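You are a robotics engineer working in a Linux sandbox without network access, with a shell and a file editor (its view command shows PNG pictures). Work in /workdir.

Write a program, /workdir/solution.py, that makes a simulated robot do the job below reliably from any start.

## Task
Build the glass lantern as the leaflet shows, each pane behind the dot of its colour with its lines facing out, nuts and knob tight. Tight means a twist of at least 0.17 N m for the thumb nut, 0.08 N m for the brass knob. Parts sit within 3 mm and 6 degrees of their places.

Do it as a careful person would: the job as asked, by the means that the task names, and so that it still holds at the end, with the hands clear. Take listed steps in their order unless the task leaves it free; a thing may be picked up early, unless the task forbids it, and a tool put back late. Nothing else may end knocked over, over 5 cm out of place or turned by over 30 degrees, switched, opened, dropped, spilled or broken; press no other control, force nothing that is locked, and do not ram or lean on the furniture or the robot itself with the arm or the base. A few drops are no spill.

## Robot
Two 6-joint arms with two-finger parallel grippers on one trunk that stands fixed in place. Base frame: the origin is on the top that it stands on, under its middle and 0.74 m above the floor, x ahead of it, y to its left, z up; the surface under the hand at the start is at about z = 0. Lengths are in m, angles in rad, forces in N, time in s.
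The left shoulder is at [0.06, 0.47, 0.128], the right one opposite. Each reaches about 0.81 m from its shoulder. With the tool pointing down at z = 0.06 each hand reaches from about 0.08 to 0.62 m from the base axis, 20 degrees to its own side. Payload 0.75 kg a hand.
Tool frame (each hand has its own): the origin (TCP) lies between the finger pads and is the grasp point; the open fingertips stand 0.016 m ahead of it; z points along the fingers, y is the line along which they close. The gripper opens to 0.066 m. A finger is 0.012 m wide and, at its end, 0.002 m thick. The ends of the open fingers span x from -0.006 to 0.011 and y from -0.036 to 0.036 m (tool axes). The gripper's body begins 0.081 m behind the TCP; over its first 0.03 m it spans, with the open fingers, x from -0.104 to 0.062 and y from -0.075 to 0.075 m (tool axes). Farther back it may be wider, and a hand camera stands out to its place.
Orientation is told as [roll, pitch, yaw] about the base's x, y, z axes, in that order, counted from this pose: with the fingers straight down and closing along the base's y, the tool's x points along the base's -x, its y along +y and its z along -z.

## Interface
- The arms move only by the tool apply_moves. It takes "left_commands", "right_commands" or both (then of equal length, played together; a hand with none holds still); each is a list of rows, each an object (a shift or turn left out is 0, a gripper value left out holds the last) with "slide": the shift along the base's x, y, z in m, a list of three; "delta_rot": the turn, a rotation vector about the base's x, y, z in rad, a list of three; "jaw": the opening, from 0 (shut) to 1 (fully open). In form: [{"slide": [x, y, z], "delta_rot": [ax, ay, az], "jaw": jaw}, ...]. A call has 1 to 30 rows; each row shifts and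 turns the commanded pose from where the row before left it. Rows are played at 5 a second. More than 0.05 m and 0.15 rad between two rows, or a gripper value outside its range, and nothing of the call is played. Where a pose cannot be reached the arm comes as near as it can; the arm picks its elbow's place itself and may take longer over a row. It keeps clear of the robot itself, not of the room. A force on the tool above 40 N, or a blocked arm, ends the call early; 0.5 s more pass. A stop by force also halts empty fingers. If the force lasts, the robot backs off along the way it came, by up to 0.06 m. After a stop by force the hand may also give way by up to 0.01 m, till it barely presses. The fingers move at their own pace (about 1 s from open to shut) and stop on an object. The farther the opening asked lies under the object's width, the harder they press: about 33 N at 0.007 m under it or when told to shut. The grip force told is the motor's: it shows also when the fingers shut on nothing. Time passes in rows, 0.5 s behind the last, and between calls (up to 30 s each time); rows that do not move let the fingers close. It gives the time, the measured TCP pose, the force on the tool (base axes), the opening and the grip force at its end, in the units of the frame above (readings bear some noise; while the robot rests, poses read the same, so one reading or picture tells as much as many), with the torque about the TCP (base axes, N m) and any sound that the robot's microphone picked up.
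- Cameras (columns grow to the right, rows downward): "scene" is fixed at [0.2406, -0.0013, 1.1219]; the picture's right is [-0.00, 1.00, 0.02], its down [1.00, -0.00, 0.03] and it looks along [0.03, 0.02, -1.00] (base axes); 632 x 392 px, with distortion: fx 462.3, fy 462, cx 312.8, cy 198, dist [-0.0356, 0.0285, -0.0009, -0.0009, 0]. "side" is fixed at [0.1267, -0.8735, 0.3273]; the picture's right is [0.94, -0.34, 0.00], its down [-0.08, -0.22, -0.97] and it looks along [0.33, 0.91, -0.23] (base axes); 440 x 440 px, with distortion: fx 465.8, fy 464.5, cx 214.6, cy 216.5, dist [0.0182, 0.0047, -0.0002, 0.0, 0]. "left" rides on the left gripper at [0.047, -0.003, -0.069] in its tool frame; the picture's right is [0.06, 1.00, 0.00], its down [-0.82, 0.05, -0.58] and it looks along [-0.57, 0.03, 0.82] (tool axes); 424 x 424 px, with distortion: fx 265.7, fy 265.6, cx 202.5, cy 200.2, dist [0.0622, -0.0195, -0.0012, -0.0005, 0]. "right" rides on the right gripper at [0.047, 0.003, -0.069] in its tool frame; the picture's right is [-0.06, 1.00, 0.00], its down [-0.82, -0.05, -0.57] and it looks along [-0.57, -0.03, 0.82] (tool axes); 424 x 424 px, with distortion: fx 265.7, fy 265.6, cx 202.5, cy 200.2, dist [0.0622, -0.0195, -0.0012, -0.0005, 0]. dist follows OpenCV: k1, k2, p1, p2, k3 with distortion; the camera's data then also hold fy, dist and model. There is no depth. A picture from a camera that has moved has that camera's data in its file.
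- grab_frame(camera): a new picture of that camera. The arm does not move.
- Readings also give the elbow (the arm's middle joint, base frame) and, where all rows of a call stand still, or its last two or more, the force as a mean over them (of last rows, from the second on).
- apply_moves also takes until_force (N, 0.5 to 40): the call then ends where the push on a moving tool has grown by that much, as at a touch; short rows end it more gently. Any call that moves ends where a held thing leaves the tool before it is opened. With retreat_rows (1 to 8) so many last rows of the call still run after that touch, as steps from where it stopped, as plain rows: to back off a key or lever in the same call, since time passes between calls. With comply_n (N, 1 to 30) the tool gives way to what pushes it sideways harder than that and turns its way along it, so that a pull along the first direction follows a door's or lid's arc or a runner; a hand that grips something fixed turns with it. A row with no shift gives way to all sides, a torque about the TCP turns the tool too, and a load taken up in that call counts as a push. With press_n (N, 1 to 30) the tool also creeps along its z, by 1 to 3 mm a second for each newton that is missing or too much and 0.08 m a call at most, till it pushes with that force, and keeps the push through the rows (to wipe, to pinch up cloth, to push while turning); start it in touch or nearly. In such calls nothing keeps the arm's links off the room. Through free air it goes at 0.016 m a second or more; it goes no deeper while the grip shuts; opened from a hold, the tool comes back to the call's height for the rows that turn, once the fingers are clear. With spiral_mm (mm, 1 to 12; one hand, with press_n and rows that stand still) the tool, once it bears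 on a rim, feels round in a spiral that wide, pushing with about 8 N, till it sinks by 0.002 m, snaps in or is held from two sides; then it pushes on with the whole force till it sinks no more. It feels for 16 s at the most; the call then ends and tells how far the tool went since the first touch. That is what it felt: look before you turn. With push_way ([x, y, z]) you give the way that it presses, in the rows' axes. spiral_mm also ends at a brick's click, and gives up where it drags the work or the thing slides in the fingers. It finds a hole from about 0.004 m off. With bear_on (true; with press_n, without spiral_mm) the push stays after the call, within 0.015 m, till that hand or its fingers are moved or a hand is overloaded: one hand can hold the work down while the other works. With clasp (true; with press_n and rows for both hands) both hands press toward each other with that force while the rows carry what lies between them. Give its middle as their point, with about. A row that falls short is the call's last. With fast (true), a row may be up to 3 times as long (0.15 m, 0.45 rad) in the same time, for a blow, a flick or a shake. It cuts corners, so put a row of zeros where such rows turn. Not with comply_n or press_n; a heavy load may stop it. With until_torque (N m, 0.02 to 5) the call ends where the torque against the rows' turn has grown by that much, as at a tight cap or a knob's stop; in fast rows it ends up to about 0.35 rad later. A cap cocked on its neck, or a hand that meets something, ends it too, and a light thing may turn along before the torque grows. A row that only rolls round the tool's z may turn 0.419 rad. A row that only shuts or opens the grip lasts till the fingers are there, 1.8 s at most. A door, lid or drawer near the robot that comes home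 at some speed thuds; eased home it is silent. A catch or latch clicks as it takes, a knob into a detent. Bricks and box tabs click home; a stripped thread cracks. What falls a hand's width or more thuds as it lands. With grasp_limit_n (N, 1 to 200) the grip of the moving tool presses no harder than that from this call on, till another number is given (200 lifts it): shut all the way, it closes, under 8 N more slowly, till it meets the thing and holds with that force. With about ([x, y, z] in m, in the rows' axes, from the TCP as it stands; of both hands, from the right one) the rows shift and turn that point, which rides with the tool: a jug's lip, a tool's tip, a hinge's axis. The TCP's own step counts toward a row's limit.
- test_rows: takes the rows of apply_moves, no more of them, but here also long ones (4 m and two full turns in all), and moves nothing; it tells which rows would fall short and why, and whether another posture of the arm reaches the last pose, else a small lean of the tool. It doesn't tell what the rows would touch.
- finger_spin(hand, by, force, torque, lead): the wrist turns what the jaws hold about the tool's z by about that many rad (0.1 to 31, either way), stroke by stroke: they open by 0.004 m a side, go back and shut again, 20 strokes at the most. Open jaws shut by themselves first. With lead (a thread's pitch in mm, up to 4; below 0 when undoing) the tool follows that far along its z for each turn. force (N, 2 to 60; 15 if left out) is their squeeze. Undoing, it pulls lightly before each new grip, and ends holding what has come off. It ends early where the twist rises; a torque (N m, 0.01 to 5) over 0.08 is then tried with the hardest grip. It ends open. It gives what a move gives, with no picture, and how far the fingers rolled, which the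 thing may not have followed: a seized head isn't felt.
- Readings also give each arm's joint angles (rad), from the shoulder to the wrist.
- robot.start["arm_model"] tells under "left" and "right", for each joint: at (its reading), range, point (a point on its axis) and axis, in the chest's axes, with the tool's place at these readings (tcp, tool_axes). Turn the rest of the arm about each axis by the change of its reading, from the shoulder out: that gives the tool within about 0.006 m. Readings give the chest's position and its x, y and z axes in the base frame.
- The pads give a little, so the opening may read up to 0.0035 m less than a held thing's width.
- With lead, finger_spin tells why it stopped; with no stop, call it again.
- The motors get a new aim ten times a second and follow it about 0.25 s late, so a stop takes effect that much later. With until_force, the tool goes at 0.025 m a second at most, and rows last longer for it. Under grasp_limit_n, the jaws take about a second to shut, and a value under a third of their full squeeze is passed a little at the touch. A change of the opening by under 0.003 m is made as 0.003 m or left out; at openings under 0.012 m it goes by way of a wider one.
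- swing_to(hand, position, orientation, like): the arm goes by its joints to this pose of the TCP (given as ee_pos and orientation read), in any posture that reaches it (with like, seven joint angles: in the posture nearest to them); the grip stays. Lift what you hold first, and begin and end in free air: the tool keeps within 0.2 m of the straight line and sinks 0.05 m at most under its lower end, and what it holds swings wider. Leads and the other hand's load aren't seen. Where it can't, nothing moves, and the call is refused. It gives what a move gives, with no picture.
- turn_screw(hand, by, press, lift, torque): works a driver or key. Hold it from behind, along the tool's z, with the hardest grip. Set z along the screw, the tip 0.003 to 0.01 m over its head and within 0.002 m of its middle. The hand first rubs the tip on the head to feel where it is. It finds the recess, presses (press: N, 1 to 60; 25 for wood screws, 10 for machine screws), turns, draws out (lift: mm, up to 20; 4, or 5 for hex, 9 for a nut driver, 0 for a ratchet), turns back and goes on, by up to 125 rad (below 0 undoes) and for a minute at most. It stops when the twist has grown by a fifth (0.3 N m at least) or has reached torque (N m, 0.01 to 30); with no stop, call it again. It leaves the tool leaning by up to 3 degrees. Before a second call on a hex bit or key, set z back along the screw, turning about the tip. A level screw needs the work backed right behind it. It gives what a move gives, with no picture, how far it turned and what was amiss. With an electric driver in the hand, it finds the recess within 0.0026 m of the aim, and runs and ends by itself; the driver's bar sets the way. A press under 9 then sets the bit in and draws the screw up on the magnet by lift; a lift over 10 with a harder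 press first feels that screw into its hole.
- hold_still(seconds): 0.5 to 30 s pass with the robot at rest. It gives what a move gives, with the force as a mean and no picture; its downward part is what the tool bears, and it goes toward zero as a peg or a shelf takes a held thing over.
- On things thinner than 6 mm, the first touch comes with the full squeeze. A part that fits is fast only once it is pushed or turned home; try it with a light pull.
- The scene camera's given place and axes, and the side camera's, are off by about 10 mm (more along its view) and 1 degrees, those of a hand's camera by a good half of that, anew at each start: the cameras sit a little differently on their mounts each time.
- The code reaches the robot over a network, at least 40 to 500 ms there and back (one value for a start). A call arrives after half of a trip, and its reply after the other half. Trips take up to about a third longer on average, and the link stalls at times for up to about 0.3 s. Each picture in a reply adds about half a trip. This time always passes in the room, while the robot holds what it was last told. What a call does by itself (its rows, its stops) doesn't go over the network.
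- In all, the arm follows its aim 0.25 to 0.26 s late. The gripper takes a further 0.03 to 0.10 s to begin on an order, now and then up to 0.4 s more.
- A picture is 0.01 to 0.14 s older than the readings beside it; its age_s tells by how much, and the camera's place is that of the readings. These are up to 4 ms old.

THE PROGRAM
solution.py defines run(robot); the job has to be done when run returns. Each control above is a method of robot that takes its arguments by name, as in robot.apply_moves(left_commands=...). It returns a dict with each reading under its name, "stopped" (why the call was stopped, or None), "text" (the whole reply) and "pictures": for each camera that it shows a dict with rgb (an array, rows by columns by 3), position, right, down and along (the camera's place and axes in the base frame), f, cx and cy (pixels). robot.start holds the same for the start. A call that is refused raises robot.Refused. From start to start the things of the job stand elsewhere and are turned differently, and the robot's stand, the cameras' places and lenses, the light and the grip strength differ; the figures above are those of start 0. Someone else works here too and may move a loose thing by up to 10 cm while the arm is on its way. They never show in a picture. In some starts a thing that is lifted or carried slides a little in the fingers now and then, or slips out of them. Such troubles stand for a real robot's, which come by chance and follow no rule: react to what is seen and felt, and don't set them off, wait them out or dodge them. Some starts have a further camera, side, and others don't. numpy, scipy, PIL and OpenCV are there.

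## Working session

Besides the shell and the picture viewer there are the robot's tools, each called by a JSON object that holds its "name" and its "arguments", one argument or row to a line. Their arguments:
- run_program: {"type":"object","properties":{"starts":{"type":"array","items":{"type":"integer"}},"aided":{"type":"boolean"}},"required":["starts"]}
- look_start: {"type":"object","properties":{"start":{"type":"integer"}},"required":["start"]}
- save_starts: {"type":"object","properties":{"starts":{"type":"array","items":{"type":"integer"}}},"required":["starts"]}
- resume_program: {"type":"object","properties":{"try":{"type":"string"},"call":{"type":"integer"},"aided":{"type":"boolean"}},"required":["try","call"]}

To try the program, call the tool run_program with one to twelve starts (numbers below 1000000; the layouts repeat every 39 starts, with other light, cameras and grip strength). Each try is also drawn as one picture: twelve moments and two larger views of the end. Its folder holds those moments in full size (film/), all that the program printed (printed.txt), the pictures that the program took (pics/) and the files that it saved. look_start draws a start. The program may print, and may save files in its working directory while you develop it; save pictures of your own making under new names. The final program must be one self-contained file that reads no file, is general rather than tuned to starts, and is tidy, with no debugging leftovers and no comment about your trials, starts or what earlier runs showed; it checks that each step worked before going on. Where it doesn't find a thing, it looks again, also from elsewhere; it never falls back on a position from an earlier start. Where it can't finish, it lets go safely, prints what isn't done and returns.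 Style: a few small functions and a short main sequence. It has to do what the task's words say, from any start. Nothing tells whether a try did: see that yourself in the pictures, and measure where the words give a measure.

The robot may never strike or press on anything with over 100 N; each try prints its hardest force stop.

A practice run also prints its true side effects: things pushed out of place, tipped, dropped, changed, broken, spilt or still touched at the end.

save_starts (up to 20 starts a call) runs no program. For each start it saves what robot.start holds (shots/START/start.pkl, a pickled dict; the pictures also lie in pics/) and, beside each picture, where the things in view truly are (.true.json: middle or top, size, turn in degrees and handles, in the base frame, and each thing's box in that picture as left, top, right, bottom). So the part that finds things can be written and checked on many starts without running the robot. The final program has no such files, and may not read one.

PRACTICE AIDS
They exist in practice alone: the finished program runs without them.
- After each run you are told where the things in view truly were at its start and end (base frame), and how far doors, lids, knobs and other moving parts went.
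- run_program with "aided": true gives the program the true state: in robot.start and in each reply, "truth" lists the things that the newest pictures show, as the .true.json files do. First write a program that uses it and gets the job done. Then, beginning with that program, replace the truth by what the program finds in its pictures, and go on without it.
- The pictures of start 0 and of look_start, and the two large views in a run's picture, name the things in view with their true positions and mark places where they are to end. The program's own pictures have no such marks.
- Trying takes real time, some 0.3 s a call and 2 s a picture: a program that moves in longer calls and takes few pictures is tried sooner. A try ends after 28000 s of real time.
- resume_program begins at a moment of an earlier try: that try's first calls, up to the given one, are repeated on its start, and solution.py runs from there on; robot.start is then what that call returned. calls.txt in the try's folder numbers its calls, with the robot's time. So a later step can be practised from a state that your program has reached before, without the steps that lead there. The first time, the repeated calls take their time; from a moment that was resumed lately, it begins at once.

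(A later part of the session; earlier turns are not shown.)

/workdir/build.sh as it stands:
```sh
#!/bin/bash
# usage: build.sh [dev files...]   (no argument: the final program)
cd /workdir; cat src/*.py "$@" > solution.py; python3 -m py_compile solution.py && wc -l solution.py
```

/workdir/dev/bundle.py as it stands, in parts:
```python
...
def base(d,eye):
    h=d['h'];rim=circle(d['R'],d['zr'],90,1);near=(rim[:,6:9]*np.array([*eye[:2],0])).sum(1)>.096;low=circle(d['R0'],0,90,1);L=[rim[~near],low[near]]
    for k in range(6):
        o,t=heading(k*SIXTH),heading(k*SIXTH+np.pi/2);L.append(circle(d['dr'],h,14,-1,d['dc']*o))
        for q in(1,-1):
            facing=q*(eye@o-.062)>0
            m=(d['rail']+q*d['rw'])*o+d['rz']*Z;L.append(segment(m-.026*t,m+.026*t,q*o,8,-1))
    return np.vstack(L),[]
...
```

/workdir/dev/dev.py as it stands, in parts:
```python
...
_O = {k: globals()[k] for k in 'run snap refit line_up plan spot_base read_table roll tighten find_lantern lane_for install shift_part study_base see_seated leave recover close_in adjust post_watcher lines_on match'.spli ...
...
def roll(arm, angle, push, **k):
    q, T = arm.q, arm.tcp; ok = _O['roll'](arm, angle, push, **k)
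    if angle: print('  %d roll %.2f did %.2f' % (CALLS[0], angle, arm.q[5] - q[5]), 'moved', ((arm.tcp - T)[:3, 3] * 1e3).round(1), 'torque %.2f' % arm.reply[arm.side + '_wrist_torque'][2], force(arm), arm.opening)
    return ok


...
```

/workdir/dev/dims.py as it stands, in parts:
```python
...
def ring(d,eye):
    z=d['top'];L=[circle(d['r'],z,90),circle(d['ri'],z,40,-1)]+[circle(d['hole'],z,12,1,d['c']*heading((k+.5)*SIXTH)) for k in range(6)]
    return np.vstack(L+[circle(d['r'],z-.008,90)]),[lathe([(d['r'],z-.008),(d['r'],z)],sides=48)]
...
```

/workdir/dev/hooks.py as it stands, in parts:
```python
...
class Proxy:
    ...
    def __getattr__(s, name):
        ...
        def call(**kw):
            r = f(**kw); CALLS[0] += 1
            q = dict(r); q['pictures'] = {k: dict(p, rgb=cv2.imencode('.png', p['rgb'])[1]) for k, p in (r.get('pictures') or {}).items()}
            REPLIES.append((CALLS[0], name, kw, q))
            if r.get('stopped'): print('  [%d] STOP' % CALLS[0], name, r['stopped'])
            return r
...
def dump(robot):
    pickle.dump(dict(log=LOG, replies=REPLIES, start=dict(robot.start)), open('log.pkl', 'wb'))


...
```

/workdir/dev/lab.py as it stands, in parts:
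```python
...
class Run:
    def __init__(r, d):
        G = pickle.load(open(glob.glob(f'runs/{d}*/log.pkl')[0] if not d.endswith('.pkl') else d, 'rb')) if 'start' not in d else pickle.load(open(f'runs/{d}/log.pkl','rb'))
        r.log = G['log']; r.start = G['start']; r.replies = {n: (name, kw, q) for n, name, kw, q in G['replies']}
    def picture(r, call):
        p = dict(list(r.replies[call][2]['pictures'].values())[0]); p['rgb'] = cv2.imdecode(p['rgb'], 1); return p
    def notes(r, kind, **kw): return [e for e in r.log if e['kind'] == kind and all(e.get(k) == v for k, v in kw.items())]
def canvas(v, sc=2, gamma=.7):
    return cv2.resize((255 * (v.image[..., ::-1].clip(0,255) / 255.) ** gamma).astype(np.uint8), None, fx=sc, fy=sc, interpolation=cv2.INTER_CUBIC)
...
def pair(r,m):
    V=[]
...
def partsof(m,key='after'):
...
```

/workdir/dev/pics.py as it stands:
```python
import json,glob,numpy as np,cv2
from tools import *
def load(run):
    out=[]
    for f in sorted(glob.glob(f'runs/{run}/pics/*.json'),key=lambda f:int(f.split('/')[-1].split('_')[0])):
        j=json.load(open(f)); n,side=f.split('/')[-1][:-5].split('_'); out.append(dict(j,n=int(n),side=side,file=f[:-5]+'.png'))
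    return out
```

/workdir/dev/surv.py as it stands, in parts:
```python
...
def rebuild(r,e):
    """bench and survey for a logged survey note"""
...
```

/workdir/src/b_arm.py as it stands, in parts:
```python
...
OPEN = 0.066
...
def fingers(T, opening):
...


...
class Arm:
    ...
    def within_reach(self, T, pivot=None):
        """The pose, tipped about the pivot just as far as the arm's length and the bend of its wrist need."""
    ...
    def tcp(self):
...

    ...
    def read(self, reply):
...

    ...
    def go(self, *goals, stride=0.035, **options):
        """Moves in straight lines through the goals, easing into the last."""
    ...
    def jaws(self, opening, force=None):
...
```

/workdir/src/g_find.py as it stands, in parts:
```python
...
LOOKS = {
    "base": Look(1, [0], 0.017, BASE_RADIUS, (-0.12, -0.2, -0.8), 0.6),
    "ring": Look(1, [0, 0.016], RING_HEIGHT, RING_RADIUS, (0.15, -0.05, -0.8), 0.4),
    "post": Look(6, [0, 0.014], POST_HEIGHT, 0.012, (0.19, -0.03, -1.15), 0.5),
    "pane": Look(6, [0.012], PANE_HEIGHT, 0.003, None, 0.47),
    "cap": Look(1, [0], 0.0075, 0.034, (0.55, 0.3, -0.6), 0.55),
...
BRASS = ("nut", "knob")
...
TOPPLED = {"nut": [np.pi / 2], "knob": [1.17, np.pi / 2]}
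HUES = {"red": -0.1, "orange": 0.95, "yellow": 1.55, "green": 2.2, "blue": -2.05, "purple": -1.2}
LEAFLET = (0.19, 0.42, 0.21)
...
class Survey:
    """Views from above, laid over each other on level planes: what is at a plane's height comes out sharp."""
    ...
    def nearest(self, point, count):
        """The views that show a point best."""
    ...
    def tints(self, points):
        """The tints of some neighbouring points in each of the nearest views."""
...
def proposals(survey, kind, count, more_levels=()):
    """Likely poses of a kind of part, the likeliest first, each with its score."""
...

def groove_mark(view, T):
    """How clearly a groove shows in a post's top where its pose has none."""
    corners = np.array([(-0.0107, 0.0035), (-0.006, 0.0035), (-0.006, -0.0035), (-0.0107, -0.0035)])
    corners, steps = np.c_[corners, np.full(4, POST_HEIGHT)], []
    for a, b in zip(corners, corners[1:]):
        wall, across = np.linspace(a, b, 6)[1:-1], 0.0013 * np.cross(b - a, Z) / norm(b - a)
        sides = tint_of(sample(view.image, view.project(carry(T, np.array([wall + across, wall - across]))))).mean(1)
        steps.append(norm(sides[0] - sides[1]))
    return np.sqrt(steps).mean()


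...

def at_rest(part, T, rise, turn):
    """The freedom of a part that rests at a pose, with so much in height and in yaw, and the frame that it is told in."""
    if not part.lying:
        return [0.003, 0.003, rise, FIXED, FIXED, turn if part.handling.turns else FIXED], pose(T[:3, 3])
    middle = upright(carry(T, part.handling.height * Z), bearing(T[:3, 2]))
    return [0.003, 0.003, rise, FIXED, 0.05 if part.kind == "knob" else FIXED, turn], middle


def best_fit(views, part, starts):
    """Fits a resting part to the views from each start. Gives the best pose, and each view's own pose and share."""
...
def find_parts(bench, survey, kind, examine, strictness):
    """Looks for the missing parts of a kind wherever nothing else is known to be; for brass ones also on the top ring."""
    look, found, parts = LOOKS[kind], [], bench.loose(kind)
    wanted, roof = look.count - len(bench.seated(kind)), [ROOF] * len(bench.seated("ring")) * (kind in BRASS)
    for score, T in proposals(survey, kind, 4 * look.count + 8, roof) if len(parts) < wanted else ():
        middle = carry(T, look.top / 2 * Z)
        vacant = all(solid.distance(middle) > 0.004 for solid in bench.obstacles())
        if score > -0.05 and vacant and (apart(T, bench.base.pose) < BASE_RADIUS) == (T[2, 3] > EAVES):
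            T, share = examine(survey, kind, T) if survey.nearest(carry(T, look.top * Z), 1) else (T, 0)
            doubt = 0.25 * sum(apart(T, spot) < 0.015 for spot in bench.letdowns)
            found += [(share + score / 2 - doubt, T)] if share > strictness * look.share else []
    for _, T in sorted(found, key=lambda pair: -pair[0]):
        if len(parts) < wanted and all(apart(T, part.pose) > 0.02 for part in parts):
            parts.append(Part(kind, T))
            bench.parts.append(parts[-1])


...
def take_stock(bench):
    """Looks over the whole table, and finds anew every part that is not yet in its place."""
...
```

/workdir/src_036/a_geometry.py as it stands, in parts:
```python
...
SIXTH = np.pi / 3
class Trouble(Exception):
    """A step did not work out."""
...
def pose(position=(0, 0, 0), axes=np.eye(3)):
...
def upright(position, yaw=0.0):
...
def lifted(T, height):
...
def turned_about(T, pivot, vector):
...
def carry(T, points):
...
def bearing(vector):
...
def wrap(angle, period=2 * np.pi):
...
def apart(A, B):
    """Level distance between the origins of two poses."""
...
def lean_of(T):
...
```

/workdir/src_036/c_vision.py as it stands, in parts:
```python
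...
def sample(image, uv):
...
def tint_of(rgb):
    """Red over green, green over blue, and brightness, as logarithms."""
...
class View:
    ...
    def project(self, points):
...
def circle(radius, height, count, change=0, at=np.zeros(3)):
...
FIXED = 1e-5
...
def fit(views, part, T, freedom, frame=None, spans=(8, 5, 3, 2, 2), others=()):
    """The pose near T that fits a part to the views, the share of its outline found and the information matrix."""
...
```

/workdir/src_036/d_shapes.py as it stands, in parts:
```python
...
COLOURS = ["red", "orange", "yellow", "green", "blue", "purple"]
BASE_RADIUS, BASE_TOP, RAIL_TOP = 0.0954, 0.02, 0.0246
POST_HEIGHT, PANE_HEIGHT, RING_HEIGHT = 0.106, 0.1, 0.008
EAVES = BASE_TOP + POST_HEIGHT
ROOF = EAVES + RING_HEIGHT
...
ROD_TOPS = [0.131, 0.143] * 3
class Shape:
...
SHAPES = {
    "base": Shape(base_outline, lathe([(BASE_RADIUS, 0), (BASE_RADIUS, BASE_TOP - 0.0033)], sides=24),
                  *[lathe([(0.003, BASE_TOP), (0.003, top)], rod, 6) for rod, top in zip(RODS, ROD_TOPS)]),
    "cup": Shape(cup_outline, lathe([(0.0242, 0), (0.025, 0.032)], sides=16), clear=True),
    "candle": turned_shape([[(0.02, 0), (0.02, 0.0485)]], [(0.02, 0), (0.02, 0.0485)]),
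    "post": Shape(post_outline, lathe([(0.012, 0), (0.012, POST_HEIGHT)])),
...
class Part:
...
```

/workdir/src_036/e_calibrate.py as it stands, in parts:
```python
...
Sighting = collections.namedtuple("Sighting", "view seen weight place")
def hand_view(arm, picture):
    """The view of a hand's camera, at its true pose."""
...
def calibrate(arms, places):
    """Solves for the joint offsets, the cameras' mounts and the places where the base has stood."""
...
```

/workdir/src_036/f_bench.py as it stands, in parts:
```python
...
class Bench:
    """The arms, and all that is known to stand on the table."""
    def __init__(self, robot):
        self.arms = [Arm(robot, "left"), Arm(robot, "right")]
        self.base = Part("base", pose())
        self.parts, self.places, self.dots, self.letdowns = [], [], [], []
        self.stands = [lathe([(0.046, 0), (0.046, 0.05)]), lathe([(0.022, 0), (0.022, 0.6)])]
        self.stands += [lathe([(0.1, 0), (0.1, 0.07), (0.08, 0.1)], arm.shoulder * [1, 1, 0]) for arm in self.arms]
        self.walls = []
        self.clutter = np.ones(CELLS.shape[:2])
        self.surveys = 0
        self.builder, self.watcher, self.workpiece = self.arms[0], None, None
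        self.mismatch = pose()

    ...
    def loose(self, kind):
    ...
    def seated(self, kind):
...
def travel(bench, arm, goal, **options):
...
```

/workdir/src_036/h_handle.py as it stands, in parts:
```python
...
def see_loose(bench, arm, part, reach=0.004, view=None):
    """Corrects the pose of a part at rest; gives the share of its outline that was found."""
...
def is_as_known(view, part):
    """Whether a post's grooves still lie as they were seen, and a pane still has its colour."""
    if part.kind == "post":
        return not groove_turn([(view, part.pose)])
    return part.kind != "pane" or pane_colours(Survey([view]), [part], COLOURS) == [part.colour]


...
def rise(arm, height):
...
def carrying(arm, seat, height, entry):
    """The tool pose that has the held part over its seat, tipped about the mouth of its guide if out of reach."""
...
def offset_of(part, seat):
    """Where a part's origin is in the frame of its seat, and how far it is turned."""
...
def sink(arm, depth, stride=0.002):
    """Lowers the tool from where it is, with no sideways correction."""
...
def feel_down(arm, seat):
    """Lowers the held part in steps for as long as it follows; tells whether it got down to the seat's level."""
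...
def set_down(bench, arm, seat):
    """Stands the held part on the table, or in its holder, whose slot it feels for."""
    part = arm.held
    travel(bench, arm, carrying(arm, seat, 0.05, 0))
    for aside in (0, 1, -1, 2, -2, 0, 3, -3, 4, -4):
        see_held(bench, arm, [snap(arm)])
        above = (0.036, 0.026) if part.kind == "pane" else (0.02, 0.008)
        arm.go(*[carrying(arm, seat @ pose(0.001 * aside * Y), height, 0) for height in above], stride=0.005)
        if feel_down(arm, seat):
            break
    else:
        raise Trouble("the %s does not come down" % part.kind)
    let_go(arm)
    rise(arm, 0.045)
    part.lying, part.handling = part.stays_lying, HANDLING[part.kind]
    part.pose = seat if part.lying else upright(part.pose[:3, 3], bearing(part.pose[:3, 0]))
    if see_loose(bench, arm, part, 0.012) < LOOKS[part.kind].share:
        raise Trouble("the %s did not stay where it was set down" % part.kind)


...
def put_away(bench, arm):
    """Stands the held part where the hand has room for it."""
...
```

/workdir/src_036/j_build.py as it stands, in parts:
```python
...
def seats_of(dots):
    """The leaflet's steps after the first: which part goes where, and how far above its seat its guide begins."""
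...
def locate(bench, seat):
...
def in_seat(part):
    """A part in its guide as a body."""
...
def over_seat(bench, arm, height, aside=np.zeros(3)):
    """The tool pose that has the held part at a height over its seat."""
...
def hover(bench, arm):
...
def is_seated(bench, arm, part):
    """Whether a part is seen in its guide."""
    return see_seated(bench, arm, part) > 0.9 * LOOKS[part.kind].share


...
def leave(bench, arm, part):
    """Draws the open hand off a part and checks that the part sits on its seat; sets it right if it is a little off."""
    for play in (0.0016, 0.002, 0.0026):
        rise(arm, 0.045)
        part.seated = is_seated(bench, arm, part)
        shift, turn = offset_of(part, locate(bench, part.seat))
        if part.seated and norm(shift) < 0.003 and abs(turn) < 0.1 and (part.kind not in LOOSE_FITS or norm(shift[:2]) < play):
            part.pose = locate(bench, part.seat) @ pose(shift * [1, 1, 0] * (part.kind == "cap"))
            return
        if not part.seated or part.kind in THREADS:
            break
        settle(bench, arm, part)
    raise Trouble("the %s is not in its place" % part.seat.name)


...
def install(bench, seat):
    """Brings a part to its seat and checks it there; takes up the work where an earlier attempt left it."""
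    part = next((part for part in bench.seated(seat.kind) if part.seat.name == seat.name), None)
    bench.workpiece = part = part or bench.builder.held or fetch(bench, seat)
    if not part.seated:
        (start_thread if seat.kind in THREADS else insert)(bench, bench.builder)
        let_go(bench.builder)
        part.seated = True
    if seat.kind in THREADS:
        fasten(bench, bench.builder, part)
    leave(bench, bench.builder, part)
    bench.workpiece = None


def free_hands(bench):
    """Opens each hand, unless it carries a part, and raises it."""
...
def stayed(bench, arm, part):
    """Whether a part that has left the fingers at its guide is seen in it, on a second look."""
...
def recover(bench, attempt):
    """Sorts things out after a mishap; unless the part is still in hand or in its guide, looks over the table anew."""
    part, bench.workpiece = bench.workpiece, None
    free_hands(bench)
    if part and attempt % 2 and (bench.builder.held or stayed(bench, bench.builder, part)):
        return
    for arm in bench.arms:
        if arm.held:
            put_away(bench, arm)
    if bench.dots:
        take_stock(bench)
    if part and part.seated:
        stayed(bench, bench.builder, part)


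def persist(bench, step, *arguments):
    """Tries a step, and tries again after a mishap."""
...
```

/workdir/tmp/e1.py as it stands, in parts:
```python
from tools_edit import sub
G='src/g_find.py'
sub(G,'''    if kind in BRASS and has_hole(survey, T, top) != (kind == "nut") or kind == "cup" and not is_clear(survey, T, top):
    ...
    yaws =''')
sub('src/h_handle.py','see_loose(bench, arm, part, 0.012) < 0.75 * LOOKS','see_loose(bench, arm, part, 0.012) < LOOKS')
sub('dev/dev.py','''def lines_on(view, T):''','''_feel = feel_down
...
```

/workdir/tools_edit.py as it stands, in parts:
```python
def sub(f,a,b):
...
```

```bash
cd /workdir
cat > dev/yaw.py <<'E'
from dev.surv import *
def marks(view,T,n=72):
    corners = np.array([(0.0107, 0.0035, 0), (0.006, 0.0035, 0), (0.006, -0.0035, 0), (0.0107, -0.0035, 0)]) + POST_HEIGHT * Z
    walls = np.array([[np.linspace(a, b, 6)[1:-1] + side * 0.0013 * np.cross(b - a, Z) / norm(b - a) for side in (1, -1)] for a, b in zip(corners, corners[1:])])
    points = np.array([carry(T @ upright(0 * Z, yaw), walls.reshape(-1, 3)) for yaw in np.arange(n) * 2 * np.pi / n])
    t = tint_of(sample(view.image, view.project(points))).reshape(n, 3, 2, 4, 3).mean(3)
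    return np.sqrt(norm(t[:, :, 0] - t[:, :, 1], axis=2)).mean(1)
def turn(sights,n=72):
    m=sum(marks(v,T,n) for v,T in sights); sc=np.roll(m,n//6)+np.roll(m,-n//6)
    k=np.argmax(sc); far=np.abs(wrap((np.arange(n)-k)*2*np.pi/n))>.45
    return wrap(k*2*np.pi/n), sc[k]/sc[far].max()
E
cat > tmp/a.py <<'E'
from dev.yaw import *
import collections
D=collections.defaultdict(list)
for st in (160,122,123,126,133,134,137,145,154):
    r=Run('035_start%d'%st)
    for f in r.notes('fit'):
        if f['what']=='post' and f['tag'].startswith('loose'):
            D[f['tag']].append(turn([(Vw(r,f['view']),f['T'])]))
    for m in r.notes('match'):
        if m['what']=='post':
            P=partsof(m); D['M'+m['tag']].append(turn([(pair(r,m)[0],P[m['index']].pose)]))
    fin=[f['T'] for f in r.notes('fit') if f['what']=='post' and f['tag']=='loose/close_in']
    for e in r.notes('survey')[:2]:
        b,S=rebuild(r,e)
        for k,T,c in e['found']:
            if k!='post': continue
            G=min(fin,key=lambda G:apart(G,T))
            if apart(G,T)>.01: continue
            views=S.nearest(carry(T,POST_HEIGHT*Z),4)
            poses=[fit([v],Part('post',T),T,[.0015]*3+[FIXED]*3,spans=(3,2,2))[0] for v in views]
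            t,q=turn(list(zip(views,poses)))
            e0=wrap(bearing(T[:3,0])-bearing(G[:3,0]))
            D['survey old'].append((e0,0)); D['survey new'].append((wrap(e0+t),q))
for k,v in D.items():
    v=np.array(v); print(k,len(v),'abs turn deg: p50 %.1f p95 %.1f'%tuple(np.degrees(np.percentile(abs(v[:,0]),[50,95]))),'worst',np.sort(np.degrees(abs(v[:,0])))[-4:].round(),'ratio min',np.sort(v[:,1])[:3].round(2),'med %.2f'%np.median(v[:,1]))
E
./py tmp/a.py
```

```text
loose/take 54 abs turn deg: p50 5.0 p95 5.0 worst [5. 5. 5. 5.] ratio min [1.14 1.2  1.23] med 1.45
loose/close_in 115 abs turn deg: p50 5.0 p95 5.0 worst [ 5.  5. 10. 10.] ratio min [1.1  1.14 1.15] med 1.35
Mhover 62 abs turn deg: p50 5.0 p95 10.0 worst [10. 10. 15. 45.] ratio min [1.01 1.07 1.11] med 1.31
Mline_up 153 abs turn deg: p50 5.0 p95 10.0 worst [10. 10. 10. 10.] ratio min [1.02 1.04 1.06] med 1.31
Mlower 165 abs turn deg: p50 5.0 p95 10.0 worst [115. 120. 125. 130.] ratio min [1.   1.01 1.01] med 1.30
Mleave 73 abs turn deg: p50 5.0 p95 94.0 worst [115. 115. 130. 130.] ratio min [1.01 1.03 1.03] med 1.24
survey old 108 abs turn deg: p50 0.9 p95 4.1 worst [4. 5. 8. 8.] ratio min [0. 0. 0.] med 0.00
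survey new 108 abs turn deg: p50 1.0 p95 4.0 worst [ 4.  4.  5. 10.] ratio min [1.19 1.22 1.26] med 1.51
```

```bash
cd /workdir; cat >> dev/pics.py <<'E'
import pickle
def picture(p): return dict(p,rgb=cv2.imread(p['file'])[...,::-1].copy())
def calibrated(run,start,pics,guess):
    """bench calibrated on these pictures of the base, which stands near the guess"""
    import solution as s
    class R: pass
    R.start=pickle.load(open(f'shots/{start}/start.pkl','rb'))
    b=s.Bench(R); b.base.pose=guess; b.places.append(guess); b.parts.append(b.base)
    for a in b.arms: a.opening=s.OPEN
    for p in pics:
        a=b.arms[p['side']=='right']; v=s.hand_view(a,picture(p)); T,sh,H=s._O['spot_base'](v,b.base.pose)
        if sh>.6:
            W=np.linalg.cholesky(s.inv(s.inv(H)+np.diag([2e-4]*3+[5e-4]*3)**2)).T
            a.sightings.append(s.Sighting(v,s.inv(v.pose)@T,W,0)); s.calibrate(b.arms,b.places); b.base.pose=b.places[-1]
    print('sightings',[len(a.sightings) for a in b.arms],b.base.pose[:2,3])
    return b
def view_of(b,p,opening=.066):
    import solution as s
    a=b.arms[p['side']=='right']; a.opening=opening; return s.hand_view(a,picture(p))
E
./build.sh dev/hooks.py dev/dev.py
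cat > tmp/a.py <<'E'
from dev.pics import *
for s in (200,201):
    P=load('036_start%d'%s)
    print(s,*['%d%s %.0f'%(p['n'],p['side'][0],p['position'][2]*1e2) for p in P if 130<p['n']<330],sep='|')
E
./py tmp/a.py
```

```text
2339 solution.py
200|133r 14|136r 12|141r 17|148r 16|151r 26|153r 21|155r 17|166l 25|168l 25|170l 23|173l 26|175l 26|177l 25|180l 28|183l 22|187r 26|189r 23|191r 27|194r 27|196r 26|198r 28|201r 22|204l 36|206l 36|208l 36|210l 36|213l 36|215l 36|217l 36|219l 36|221l 36|223l 36|225l 36|228l 36|230l 29|232l 29|234l 29|236l 29|241r 36|243r 36|245r 36|247r 36|249r 36|251r 36|253r 36|255r 36|258r 36|260r 36|262r 36|264r 36|266r 29|268r 29|270r 29|272r 29|275r 16|278r 13|281r 11|291r 17|292l 10|295r 21|296l 10|298r 15|299l 10|304r 14|305l 10|311r 14|312l 10|314r 13|315l 10|317r 13|318l 10|320r 13|321l 10
201|132r 29|134r 29|136r 29|140r 16|143r 14|146r 11|149r 11|154r 16|162r 16|165l 16|168l 13|172l 11|176l 16|184l 15|186l 25|188l 21|190l 17|200l 25|202l 24|204l 21|206l 17|216l 25|220r 25|222r 21|224r 17|235l 25|237l 25|239l 22|242l 25|244l 26|246l 24|249l 27|252l 22|255r 26|258r 23|260r 27|262r 27|264r 25|267r 29|269r 22|272l 36|274l 36|276l 36|279l 36|281l 36|283l 36|285l 36|287l 36|289l 36|291l 36|293l 36|296l 36|298l 29|300l 29|302l 29|304l 29|308r 36|310r 36|313r 36|315r 36|317r 36|319r 36|321r 36|323r 36|325r 36|327r 36|329r 36
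```

```bash
cd /workdir; cat > tmp/a.py <<'E'
from dev.yaw import *
from dev.pics import *
P=load('036_start201'); G={p['n']:p for p in P}
b=calibrated('036_start201',201,[p for p in P if 235<=p['n']<=269],upright([.221,-.024,0],np.radians(35-90)))
pickle.dump([(a.offsets,a.mount) for a in b.arms]+[b.base.pose],open('tmp/cal201.pkl','wb'))
S=Survey([view_of(b,p) for p in P if 272<=p['n']<=340])
find_parts(b,S,'post',examine,.8)
for p in b.loose('post'):
    T=p.pose; views=S.nearest(carry(T,POST_HEIGHT*Z),4)
    poses=[fit([v],Part('post',T),T,[.0015]*3+[FIXED]*3,spans=(3,2,2))[0] for v in views]
    t,q=turn(list(zip(views,poses))); print(T[:3,3],'%.0f'%np.degrees(bearing(T[:3,0])),'turn %.0f ratio %.2f'%(np.degrees(t),q))
post=min(b.loose('post'),key=lambda p:norm(p.pose[:2,3]-[.368,.333]))
for n in (544,547,550):
    v=view_of(b,G[n],.046); print(n,see_loose(b,b.arms[0],post,.015,v), np.degrees(bearing(post.pose[:3,0])), turn([(v,post.pose)]))
E
./py tmp/a.py
```

```text
sightings [7, 7] [ 0.2188 -0.0265]
[0.3557 0.199  0.0149] 173 turn 0 ratio 1.64
[0.363  0.2629 0.0156] 174 turn 0 ratio 1.56
[0.3117 0.3338 0.0142] 174 turn 0 ratio 1.60
[0.3043 0.2696 0.0161] 173 turn 0 ratio 1.52
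[0.2959 0.2056 0.0143] 173 turn 0 ratio 1.63
[0.3696 0.3275 0.0153] 174 turn 0 ratio 1.62Traceback (most recent call last):
  File "/workdir/tmp/a.py", line 14, in <module>
    v=view_of(b,G[n],.046); print(n,see_loose(b,b.arms[0],post,.015,v), np.degrees(bearing(post.pose[:3,0])), turn([(v,post.pose)]))
                                    ~~~~~~~~~^^^^^^^^^^^^^^^^^^^^^^^^^
  File "/workdir/solution.py", line 1326, in see_loose
    part.pose, share = refit(bench, [view or snap(arm)], part, *at_rest(part, part.pose, 0.0005 if part.lying else 0.003, 0.1),
                       ~~~~~^^^^^^^^^^^^^^^^^^^^^^^^^^^^^^^^^^^^^^^^^^^^^^^^^^^^^^^^^^^^^^^^^^^^^^^^^^^^^^^^^^^^^^^^^^^^^^^^^^^
                             reach, [part.pose])
                             ^^^^^^^^^^^^^^^^^^^
  File "/workdir/solution.py", line 2213, in refit
    note('fit', tag=tag, what=part.kind, T0=part.pose, T=T, share=share, n=n, view=views[0].entry, args=a, parts=[(p.kind, p.pose) for p in bench.parts if p is not part])
                                                                                   ^^^^^^^^^^^^^^
AttributeError: 'View' object has no attribute 'entry'. Did you mean: 'centre'?
```

```bash
cd /workdir; sed -i 's/    a=b.arms\[p\[.side.\]==.right.\]; a.opening=opening; return s.hand_view(a,picture(p))/    a=b.arms[p["side"]=="right"]; a.opening=opening; v=s.hand_view(a,picture(p)); v.entry=None; return v/' dev/pics.py
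cat >> dev/pics.py <<'E'
def bench_of(start):
    import solution as s
    class R: pass
    R.start=pickle.load(open(f'shots/{start}/start.pkl','rb')); b=s.Bench(R); c=pickle.load(open(f'tmp/cal{start}.pkl','rb'))
    for a,(o,m) in zip(b.arms,c): a.offsets,a.mount=o,m
    b.base.pose=c[2]; b.parts.append(b.base); return b
E
cat > tmp/a.py <<'E'
from dev.yaw import *
from dev.pics import *
P=load('036_start201'); G={p['n']:p for p in P}
b=bench_of(201)
for name,ns,xy in (('post5',(544,547,550),(.3696,.3275)),('post4',(511,514,517),(.363,.263))):
  post=Part('post',upright([*xy,.015],np.radians(174)))
  for n in ns:
    v=view_of(b,G[n],.046); sh=see_loose(b,b.arms[0],post,.015,v); T=b.arms[0].tcp
    print(name,n,sh, post.pose[:3,3],np.degrees(bearing(post.pose[:3,0])), turn([(v,post.pose)]),'tool az',np.degrees(bearing(T[:3,1])),'lean',norm(lean_of(T)))
  v=view_of(b,G[ns[-1]+(6 if name=='post5' else 5)],.024); T=b.arms[0].tcp; print('hover az',np.degrees(bearing(T[:3,1])),T[:3,3])
# survey with the whole read
S=Survey([view_of(b,p) for p in P if 272<=p['n']<=340])
T0=upright([.3696,.3275,.014]); views=S.nearest(carry(T0,POST_HEIGHT*Z),4)
for y in np.arange(12)*np.pi/6:
    T,sh,_=fit(views,Part('post',T0),T0@upright(0*Z,y),*at_rest(Part('post',T0),T0,.002,.2),(4,3,2)); print('%.0f->%.0f %.2f'%(np.degrees(y),np.degrees(bearing(T[:3,0])),sh),end='; ')
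E
./py tmp/a.py | grep -v " fit "
```

```text
post5 544 0.971957772733462 [0.3701 0.3279 0.0154] 174.3684156019253 (np.float64(-0.08726646259971638), np.float32(1.503168)) tool az 137.14224176951143 lean 0.4754607045571689
post5 547 0.9815552917395425 [0.3704 0.328  0.0156] 174.08911652279795 (np.float64(-0.08726646259971638), np.float32(1.3653997)) tool az 138.26923954170513 lean 0.47583564112263016
post5 550 0.9815581217406867 [0.37   0.3281 0.0158] 174.006231847143 (np.float64(-0.08726646259971638), np.float32(1.2980831)) tool az 136.1743819905811 lean 0.47733758648053465
hover az 170.81999504659285 [ 0.2841 -0.0604  0.2379]
post4 511 0.9446405525551105 [0.3633 0.2636 0.0147] 174.3108211593138 (np.float64(-0.08726646259971638), np.float32(1.5323024)) tool az -50.895128732311015 lean 0.35820179322308476
post4 514 0.9485723692362912 [0.3633 0.2634 0.015 ] 174.4748436759324 (np.float64(0.08726646259971638), np.float32(1.6238052)) tool az -50.59028418296371 lean 0.3588336516490443
post4 517 0.9517840710450154 [0.3635 0.2636 0.0154] 174.3727891409651 (np.float64(0.08726646259971638), np.float32(1.5856755)) tool az -50.4288215666637 lean 0.3636694672419828
hover az -131.26878790380786 [ 0.2202 -0.0864  0.2637]
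0->3 0.50; 30->44 0.58; 60->52 0.57; 90->86 0.51; 120->121 0.57; 150->144 0.57; 180->174 0.69; 210->-152 0.59; 240->-122 0.52; 270->-100 0.55; 300->-65 0.60; 330->-30 0.54; 
```

```bash
cd /workdir; cat > tmp/e.py <<'E'
from tools_edit import sub
s=open('src/g_find.py').read()
a=s.index('def groove_mark('); b=s.index('def at_rest(')
s=s[:a]+'''def groove_marks(view, T, turns):
    """How clearly the walls of a groove show in a post's top, in each of these directions from its x axis."""
    corners = np.array([(0.0107, 0.0035, 0), (0.006, 0.0035, 0), (0.006, -0.0035, 0), (0.0107, -0.0035, 0)]) + POST_HEIGHT * Z
    walls = np.vstack([np.linspace(a, b, 6)[1:-1] + side * np.cross(b - a, Z) / norm(b - a)
                       for a, b in zip(corners, corners[1:]) for side in (0.0013, -0.0013)])
    uv = view.project(np.array([carry(T @ upright(0 * Z, turn), walls) for turn in turns]))
    sides = tint_of(sample(view.image, uv)).reshape(len(turns), 3, 2, 4, 3).mean(3)
    return np.sqrt(norm(sides[:, :, 0] - sides[:, :, 1], axis=2)).mean(1)


def groove_turn(sights):
    """The turn that puts a post's grooves where the views show them, given each view with the post's pose in it."""
    turns = np.arange(-36, 36) * np.pi / 36
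    return turns[np.argmax(sum(groove_marks(view, T, turns + side) for view, T in sights for side in (SIXTH, -SIXTH)))]


'''+s[b:]
open('src/g_find.py','w').write(s)
sub('src/h_handle.py','return not groove_turn([(view, part.pose)])','return abs(groove_turn([(view, part.pose)])) < 0.3')
E
./py tmp/e.py; ./build.sh dev/hooks.py dev/dev.py
cat > tmp/a.py <<'E'
from dev.surv import *
from dev.pics import *
import collections
P=load('036_start200'); G={p['n']:p for p in P}
b=calibrated('036_start200',200,[p for p in P if 166<=p['n']<=201],upright([.192,-.026,0],np.radians(-99-90)))
pickle.dump([(a.offsets,a.mount) for a in b.arms]+[b.base.pose],open('tmp/cal200.pkl','wb'))
b.base.shape=Shape(rods_outline,*SHAPES['base'].solids); B=b.base.pose
for n in (291,295,298,311,314,402,405,428,519,541):
    b.base.pose=B; own,side=view_of(b,G[n],.056),view_of(b,G[n+1]); side.blinds+=fingers(inv(side.pose)@b.arms[1].tcp,.056)
    part=Part('cup',B@pose(BASE_TOP*Z)); part.seat=seats_of(COLOURS)[0]
    print(n,'%.2f'%s._O['match'](b,[own,side],in_seat(part)),offset_of(part,locate(b,part.seat))[0]*1e3)
D=collections.defaultdict(list)
for st in (160,122,123,126,133,134,137,145,154):
    for m in Run('035_start%d'%st).notes('match'):
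        if m['tag'] in('leave','close_in','stayed','regrip'): D[m['what'],m['tag']].append(m['share'])
for k,v in sorted(D.items()): print(k,len(v),np.sort(v)[:4].round(2),'med %.2f'%np.median(v))
E
./py tmp/a.py
```

```text
2339 solution.py
sightings [8, 7] [ 0.1969 -0.0266]
291 0.32 [-1.2037  1.8077  0.6506]
295 0.34 [-0.7445  2.8986 -3.0889]
298 0.30 [ 1.0679 -1.2661 -1.635 ]
311 0.29 [ 1.2866 -0.6892 -1.2896]
314 0.33 [ 0.89   -0.9639 -1.5351]
402 0.31 [ 0.7793 -1.6578 -0.8814]
405 0.32 [ 0.4204  2.4019 -1.7735]
428 0.34 [ 1.187  -1.6237 -1.3617]
519 0.29 [ 1.2393 -0.6779  0.1527]
541 0.35 [ 1.0727 -1.6538 -1.4872]
('candle', 'leave') 9 [0.75 0.8  0.8  0.81] med 0.88
('cap', 'leave') 9 [0.81 0.85 0.86 0.86] med 0.88
('cup', 'leave') 9 [0.65 0.68 0.7  0.7 ] med 0.71
('knob', 'close_in') 103 [0.62 0.66 0.67 0.69] med 0.80
('knob', 'leave') 9 [0.84 0.85 0.85 0.85] med 0.87
('nut', 'close_in') 394 [0.55 0.58 0.59 0.59] med 0.78
('nut', 'leave') 27 [0.77 0.8  0.81 0.81] med 0.89
('pane', 'leave') 54 [0.59 0.65 0.66 0.67] med 0.81
('pane', 'stayed') 1 [0.93] med 0.93
('post', 'leave') 73 [0.69 0.69 0.7  0.7 ] med 0.80
('ring', 'leave') 9 [0.78 0.8  0.84 0.86] med 0.87
```

```bash
cd /workdir; grep -h RESULT runs/03[0-5]*/printed.txt | awk '{k=$3; if ($4=="pane") k="pane"; print $NF, k}' | sort -n | head -14 | tr '\n' ';'; echo
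cat > tmp/a.py <<'E'
from dev.surv import *
from dev.pics import *
def cands(b,S,tag):
    out=[]
    for score,T in proposals(S,'cup',12,[0.023]):
        on=apart(T,b.base.pose)<BASE_RADIUS
        if on!=(T[2,3]>.018) or not S.nearest(carry(T,.03*Z),1): continue
        views=S.nearest(carry(T,.032*Z),4); T2,_,sh=best_fit(views,Part('cup',T),[T])
        t=np.median(S.tints(carry(T2,circle(0.014,.032,12)[:,:3])),axis=(0,1))
        out.append('%s(%d,%d,%d) sc %.2f sh %.2f r %.2f b %.2f'%('B' if on else 't',*T2[:3,3]*1e3,score,np.mean(sh),t[0],t[2]) if (on or np.mean(sh)>.26) else '')
    print(tag,*[o for o in out if o][:4],sep=' | ')
P=load('036_start200'); b=bench_of(200)
for lo,hi in ((325,400),(445,517),(556,630)):
    cands(b,Survey([view_of(b,p) for p in P if lo<=p['n']<=hi and p['position'][2]>.28]),lo)
for st in (160,122,123,126,133,134):
    r=Run('035_start%d'%st); e=r.notes('survey')[0]; b,S=rebuild(r,e); cands(b,S,st)
E
./py tmp/a.py
```

```text
0.50 pane;0.51 cup;0.53 post;0.55 pane;0.55 pane;0.56 pane;0.57 cup;0.57 pane;0.57 pane;0.57 post;0.57 post;0.57 post;0.59 cup;0.59 pane;
325 | B(207,-66,21) sc 0.51 sh 0.55 r -0.12 b -0.19 | t(348,491,0) sc 0.21 sh 0.55 r -0.71 b -0.56 | t(703,147,0) sc 0.14 sh 0.30 r -0.10 b 0.11
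445 | B(207,-65,22) sc 0.48 sh 0.53 r -0.14 b -0.18 | t(678,-224,0) sc 0.21 sh 0.28 r -0.08 b -0.27 | t(647,-55,0) sc 0.19 sh 0.43 r 0.13 b -0.50 | B(203,-23,23) sc 0.19 sh 0.47 r -0.12 b -0.81
556 | B(207,-65,22) sc 0.52 sh 0.57 r -0.13 b -0.18 | t(346,490,2) sc 0.18 sh 0.52 r -0.81 b -0.54 | t(641,-20,1) sc 0.17 sh 0.28 r -0.08 b -0.25 | t(659,-72,0) sc 0.16 sh 0.35 r -0.04 b -0.42
160 | t(160,77,-1) sc 0.38 sh 0.40 r -0.07 b -0.15 | t(446,-299,0) sc 0.21 sh 0.26 r -0.13 b 0.22 | t(524,437,-1) sc 0.17 sh 0.32 r 0.07 b -0.46 | B(386,67,23) sc 0.16 sh 0.36 r -0.11 b -0.87
122 | t(359,-64,0) sc 0.36 sh 0.55 r -0.07 b -0.08 | t(184,-124,0) sc 0.23 sh 0.26 r -0.08 b 0.13 | t(642,-159,1) sc 0.21 sh 0.28 r -0.05 b -0.47 | t(525,134,2) sc 0.17 sh 0.34 r -0.08 b -0.02
123 | t(238,61,-2) sc 0.40 sh 0.60 r -0.08 b -0.07 | t(533,373,0) sc 0.19 sh 0.36 r 0.05 b -0.53 | t(576,103,-1) sc 0.16 sh 0.30 r -0.09 b 0.05 | B(487,-18,23) sc 0.15 sh 0.37 r -0.00 b -0.09
126 | t(579,-227,-1) sc 0.35 sh 0.55 r -0.03 b -0.27 | t(567,185,1) sc 0.17 sh 0.29 r -0.07 b 0.04 | t(605,119,0) sc 0.15 sh 0.30 r -0.10 b 0.12
133 | t(122,-76,-1) sc 0.40 sh 0.66 r -0.07 b -0.14 | t(299,-448,2) sc 0.38 sh 0.31 r -0.10 b 0.19 | t(742,-123,0) sc 0.14 sh 0.36 r -0.10 b -0.15
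134 | t(429,-25,0) sc 0.49 sh 0.61 r -0.05 b -0.15 | t(293,542,3) sc 0.39 sh 0.66 r -0.78 b -0.57 | t(142,-343,1) sc 0.29 sh 0.35 r -0.08 b 0.14 | t(678,141,-2) sc 0.17 sh 0.41 r -0.10 b 0.06
```

```bash
cd /workdir; cat > tmp/e.py <<'E'
from tools_edit import sub
sub('src/g_find.py','''HUES = {''','''PERCHES = {"cup": 0.023, "candle": 0.023, "ring": max(ROD_TOPS), "nut": ROOF, "cap": ROOF, "knob": ROOF}
HUES = {''')
sub('src/g_find.py','''    """Looks for the missing parts of a kind wherever nothing else is known to be; for brass ones also on the top ring."""''',
'''    """Looks for the missing parts of a kind wherever nothing else is known to be; once it is their turn, also on the lantern."""''')
sub('src/g_find.py','''    wanted, roof = look.count - len(bench.seated(kind)), [ROOF] * len(bench.seated("ring")) * (kind in BRASS)
    for score, T in proposals(survey, kind, 4 * look.count + 8, roof) if''','''    wanted, perch = look.count - len(bench.seated(kind)), [PERCHES[kind]] if kind == bench.due and kind in PERCHES else []
    for score, T in proposals(survey, kind, 4 * look.count + 8, perch) if''')
sub('src/g_find.py','== (T[2, 3] > EAVES):','== (T[2, 3] in perch):')
sub('src/f_bench.py','''        self.builder, self.watcher, self.workpiece = self.arms[0], None, None
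''','''        self.builder, self.watcher = self.arms[0], None
        self.due, self.workpiece = None, None
''')
sub('src/j_build.py','''    part = next((part for part in bench.seated(seat.kind) if part.seat.name == seat.name), None)
''','''    bench.due = seat.kind
    part = next((part for part in bench.seated(seat.kind) if part.seat.name == seat.name), None)
''')
sub('src/j_build.py','> 0.9 * LOOKS[part.kind].share\n','> max(0.43, 0.9 * LOOKS[part.kind].share)\n')
sub('src/j_build.py','''    part.seated = is_seated(bench, arm, part)
    return part.seated
''','''    part.seated = is_seated(bench, arm, part)
    bench.parts = [other for other in bench.parts if other is not part] + [part] * int(part.seated)
    return part.seated
''')
sub('src/j_build.py','''    part, bench.workpiece = bench.workpiece, None
    free_hands(bench)
''','''    part = bench.workpiece
    free_hands(bench)
''')
sub('src/j_build.py','''    if part and part.seated:
        stayed(bench, bench.builder, part)
''','''    bench.workpiece = None
    if part:
        stayed(bench, bench.builder, part)
''')
sub('src/h_handle.py','''        above = (0.036, 0.026) if part.kind == "pane" else (0.02, 0.008)
        arm.go(*[carrying(arm, seat @ pose(0.001 * aside * Y), height, 0) for height in above], stride=0.005)
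        if feel_down(arm, seat):
''','''        arm.go(*[carrying(arm, seat @ pose(0.001 * aside * Y), height, 0) for height in (0.036, 0.026)], stride=0.005)
        if feel_down(arm, seat) or aside and part.kind != "pane":
''')
sub('dev/hooks.py',"""            REPLIES.append((CALLS[0], name, kw, q))
""","""            with open('replies.pkl', 'ab') as file: pickle.dump((CALLS[0], name, kw, q), file)
            REPLIES.append((CALLS[0], name, kw, dict(q, pictures={})))
""")
sub('dev/lab.py',"""for n, name, kw, q in G['replies']}
""","""for n, name, kw, q in G['replies']}
        for path in glob.glob(f'runs/{d}/replies.pkl'):
            f = open(path, 'rb')
            while f.peek(1): n, name, kw, q = pickle.load(f); r.replies[n] = name, kw, q
""")
E
./py tmp/e.py; grep -n "def stayed" -A32 src/j_build.py
```

```text
398:def stayed(bench, arm, part):
399-    """Whether a part that has left the fingers at its guide is seen in it, on a second look."""
400-    if apart(part.pose, locate(bench, part.seat)) > 0.01:
401-        return False
402-    travel(bench, arm, arm.within_reach(lifted(locate(bench, part.seat), 0.045) @ inv(arm.grip)), opening=part.handling.clear)
403-    part.seated = is_seated(bench, arm, part)
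404-    bench.parts = [other for other in bench.parts if other is not part] + [part] * int(part.seated)
405-    return part.seated
406-
407-
408-def recover(bench, attempt):
409-    """Sorts things out after a mishap; unless the part is still in hand or in its guide, looks over the table anew."""
410-    part = bench.workpiece
411-    free_hands(bench)
412-    if part and attempt % 2 and (bench.builder.held or stayed(bench, bench.builder, part)):
413-        return
414-    for arm in bench.arms:
415-        if arm.held:
416-            put_away(bench, arm)
417-    if bench.dots:
418-        take_stock(bench)
419-    bench.workpiece = None
420-    if part:
421-        stayed(bench, bench.builder, part)
422-
423-
424-def persist(bench, step, *arguments):
425-    """Tries a step, and tries again after a mishap."""
426-    for attempt in range(8):
427-        try:
428-            if attempt:
429-                recover(bench, attempt)
430-            return step(bench, *arguments)
```

```bash
cd /workdir; python3 - <<'E'
s=open('src/j_build.py').read()
a=s.index('def stayed('); b=s.index('def persist(')
s=s[:a]+'''def stayed(bench, arm, part):
    """Whether a part that has left the fingers at its guide is seen in it, on a second look."""
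    if apart(part.pose, locate(bench, part.seat)) > 0.01:
        return False
    travel(bench, arm, arm.within_reach(lifted(locate(bench, part.seat), 0.045) @ inv(arm.grip)), opening=part.handling.clear)
    part.seated = is_seated(bench, arm, part)
    if not part.seated:
        bench.parts.remove(part)
    return part.seated


def recover(bench, attempt):
    """Sorts things out after a mishap. Every other time, or if the part is lost, looks over the whole table anew."""
    free_hands(bench)
    part, held = bench.workpiece, bench.builder.held
    bench.workpiece = part if held else None
    if part and (held or stayed(bench, bench.builder, part)) and attempt % 2:
        return
    for arm in bench.arms:
        if arm.held:
            put_away(bench, arm)
    bench.workpiece = None
    if bench.dots:
        take_stock(bench)
    if part and part.seated:
        stayed(bench, bench.builder, part)


'''+s[b:]
open('src/j_build.py','w').write(s)
E
cat > dev/t3.py <<'E'


ONCE = set()
def once(*key):
    new = key not in ONCE; ONCE.add(key); return new


def release(bench, arm, aside, height):
    print('%d SABOTAGE release' % CALLS[0], arm.held.seat.name, aside, height)
    hover(bench, arm); arm.go(over_seat(bench, arm, height + 0.02, aside), over_seat(bench, arm, height, aside), stride=0.01)
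    arm.jaws(min(OPEN, arm.held.handling.clear + 0.004)); raise Trouble('let fall')


_insert = insert
def insert(bench, arm):
    part = arm.held; name = part.seat.name; ahead = inv(locate(bench, part.seat))[:3, :3] @ arm.tcp[:3, 0] * [1, 1, 0]
    if name == 'cup' and once('cup 1'): release(bench, arm, 0.014 * ahead, 0.012)
    if name == 'cup' and once('cup 2'): release(bench, arm, -0.03 * ahead, 0.012)
    if name == 'top ring' and once('ring'): release(bench, arm, 0.007 * ahead, 0.02)
    if name == 'cap' and once('cap'): release(bench, arm, 0.022 * ahead, 0.012)
    if name == 'post 3' and once('post 3 a'): raise Trouble('pretended')
    if name == 'post 3' and once('post 3 b'):
        _insert(bench, arm); rise(arm, 0.012); arm.go(turned_about(arm.tcp, part.pose[:3, 3], 0.9 * Z), learn=0); sink(arm, 0.008)
        print('%d SABOTAGE left on rod, turned' % CALLS[0]); arm.jaws(0.038); raise Trouble('left on the rod')
    if name == 'post 5' and (once('post 5 a') or once('post 5 b')): raise Trouble('pretended')
    _insert(bench, arm)


_fetch = fetch
def fetch(bench, seat):
    if seat.name == 'post 2' and once('yaw'):
        print('%d SABOTAGE wrong yaw' % CALLS[0])
        for p in bench.loose('post'): p.pose = p.pose @ upright(0 * Z, -0.93)
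    return _fetch(bench, seat)


_install = install
def install(bench, seat):
    if seat.kind in ('pane', 'nut', 'knob'): return
    _install(bench, seat)
E
./build.sh dev/hooks.py dev/dev.py; cat dryall.sh; cat > tmp/a.py <<'E'
from dev.surv import *
from dev.pics import *
P=load('036_start200'); b=bench_of(200); b.due='cup'
S=Survey([view_of(b,p) for p in P if 325<=p['n']<=400 and p['position'][2]>.28])
s._O['read_table'](b,S); print(*['%s(%d,%d,%d,%d)'%(p.kind,*p.pose[:3,3]*1e3,np.degrees(bearing(p.pose[:3,0]))) for p in b.parts])
cup=b.loose('cup')[0]; seat=seats_of(COLOURS)[0]; w=s._O['plan'](b,cup,locate(b,seat),seat.entry+.012); print(w.cost,w.arm and w.arm.side)
E
./py tmp/a.py
```

```text
2346 solution.py
export OMP_NUM_THREADS=1 OPENBLAS_NUM_THREADS=1; (./py tmp/dry.py $(seq ${1:-}00 2 ${1:-}38) > tmp/o1.txt 2>&1 &  ./py tmp/dry.py $(seq ${1:-}01 2 ${1:-}38) > tmp/o2.txt 2>&1; wait); cat tmp/o1.txt tmp/o2.txt | sed 's/0 SHIFTED \([a-z]*\) \[[^]]*\] \[[^]]*\]/\1/g; s/missing {} | //; s/ | / /g; s/ rows.*//' > tmp/o3.txt;  grep -v "Tr\|UNR" tmp/o3.txt | tr '\n' ';'; echo; grep "Tr\|UNR" tmp/o3.txt | cut -c1-400 | head -8
  0 LANTERN -0.2 -0.2 0.2 -0.0 0.0 -0.0 1s
base(196,-26,0,171) ring(577,318,15,9) post(333,221,12,-170) post(321,285,13,-167) post(262,273,12,-170) post(274,209,13,-169) post(249,338,13,-168) post(309,348,12,-169) pane(296,-376,11,0) pane(295,-175,10,0) pane(295,-215,10,0) pane(296,-335,11,0) pane(295,-295,11,0) pane(292,-255,9,0) cap(430,-323,0,0) candle(125,-188,0,0) cup(207,-66,21,0) nut(197,322,13,0) nut(220,204,13,0) nut(217,278,14,0) knob(509,-316,0,0)
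1.245551231119224 left
```

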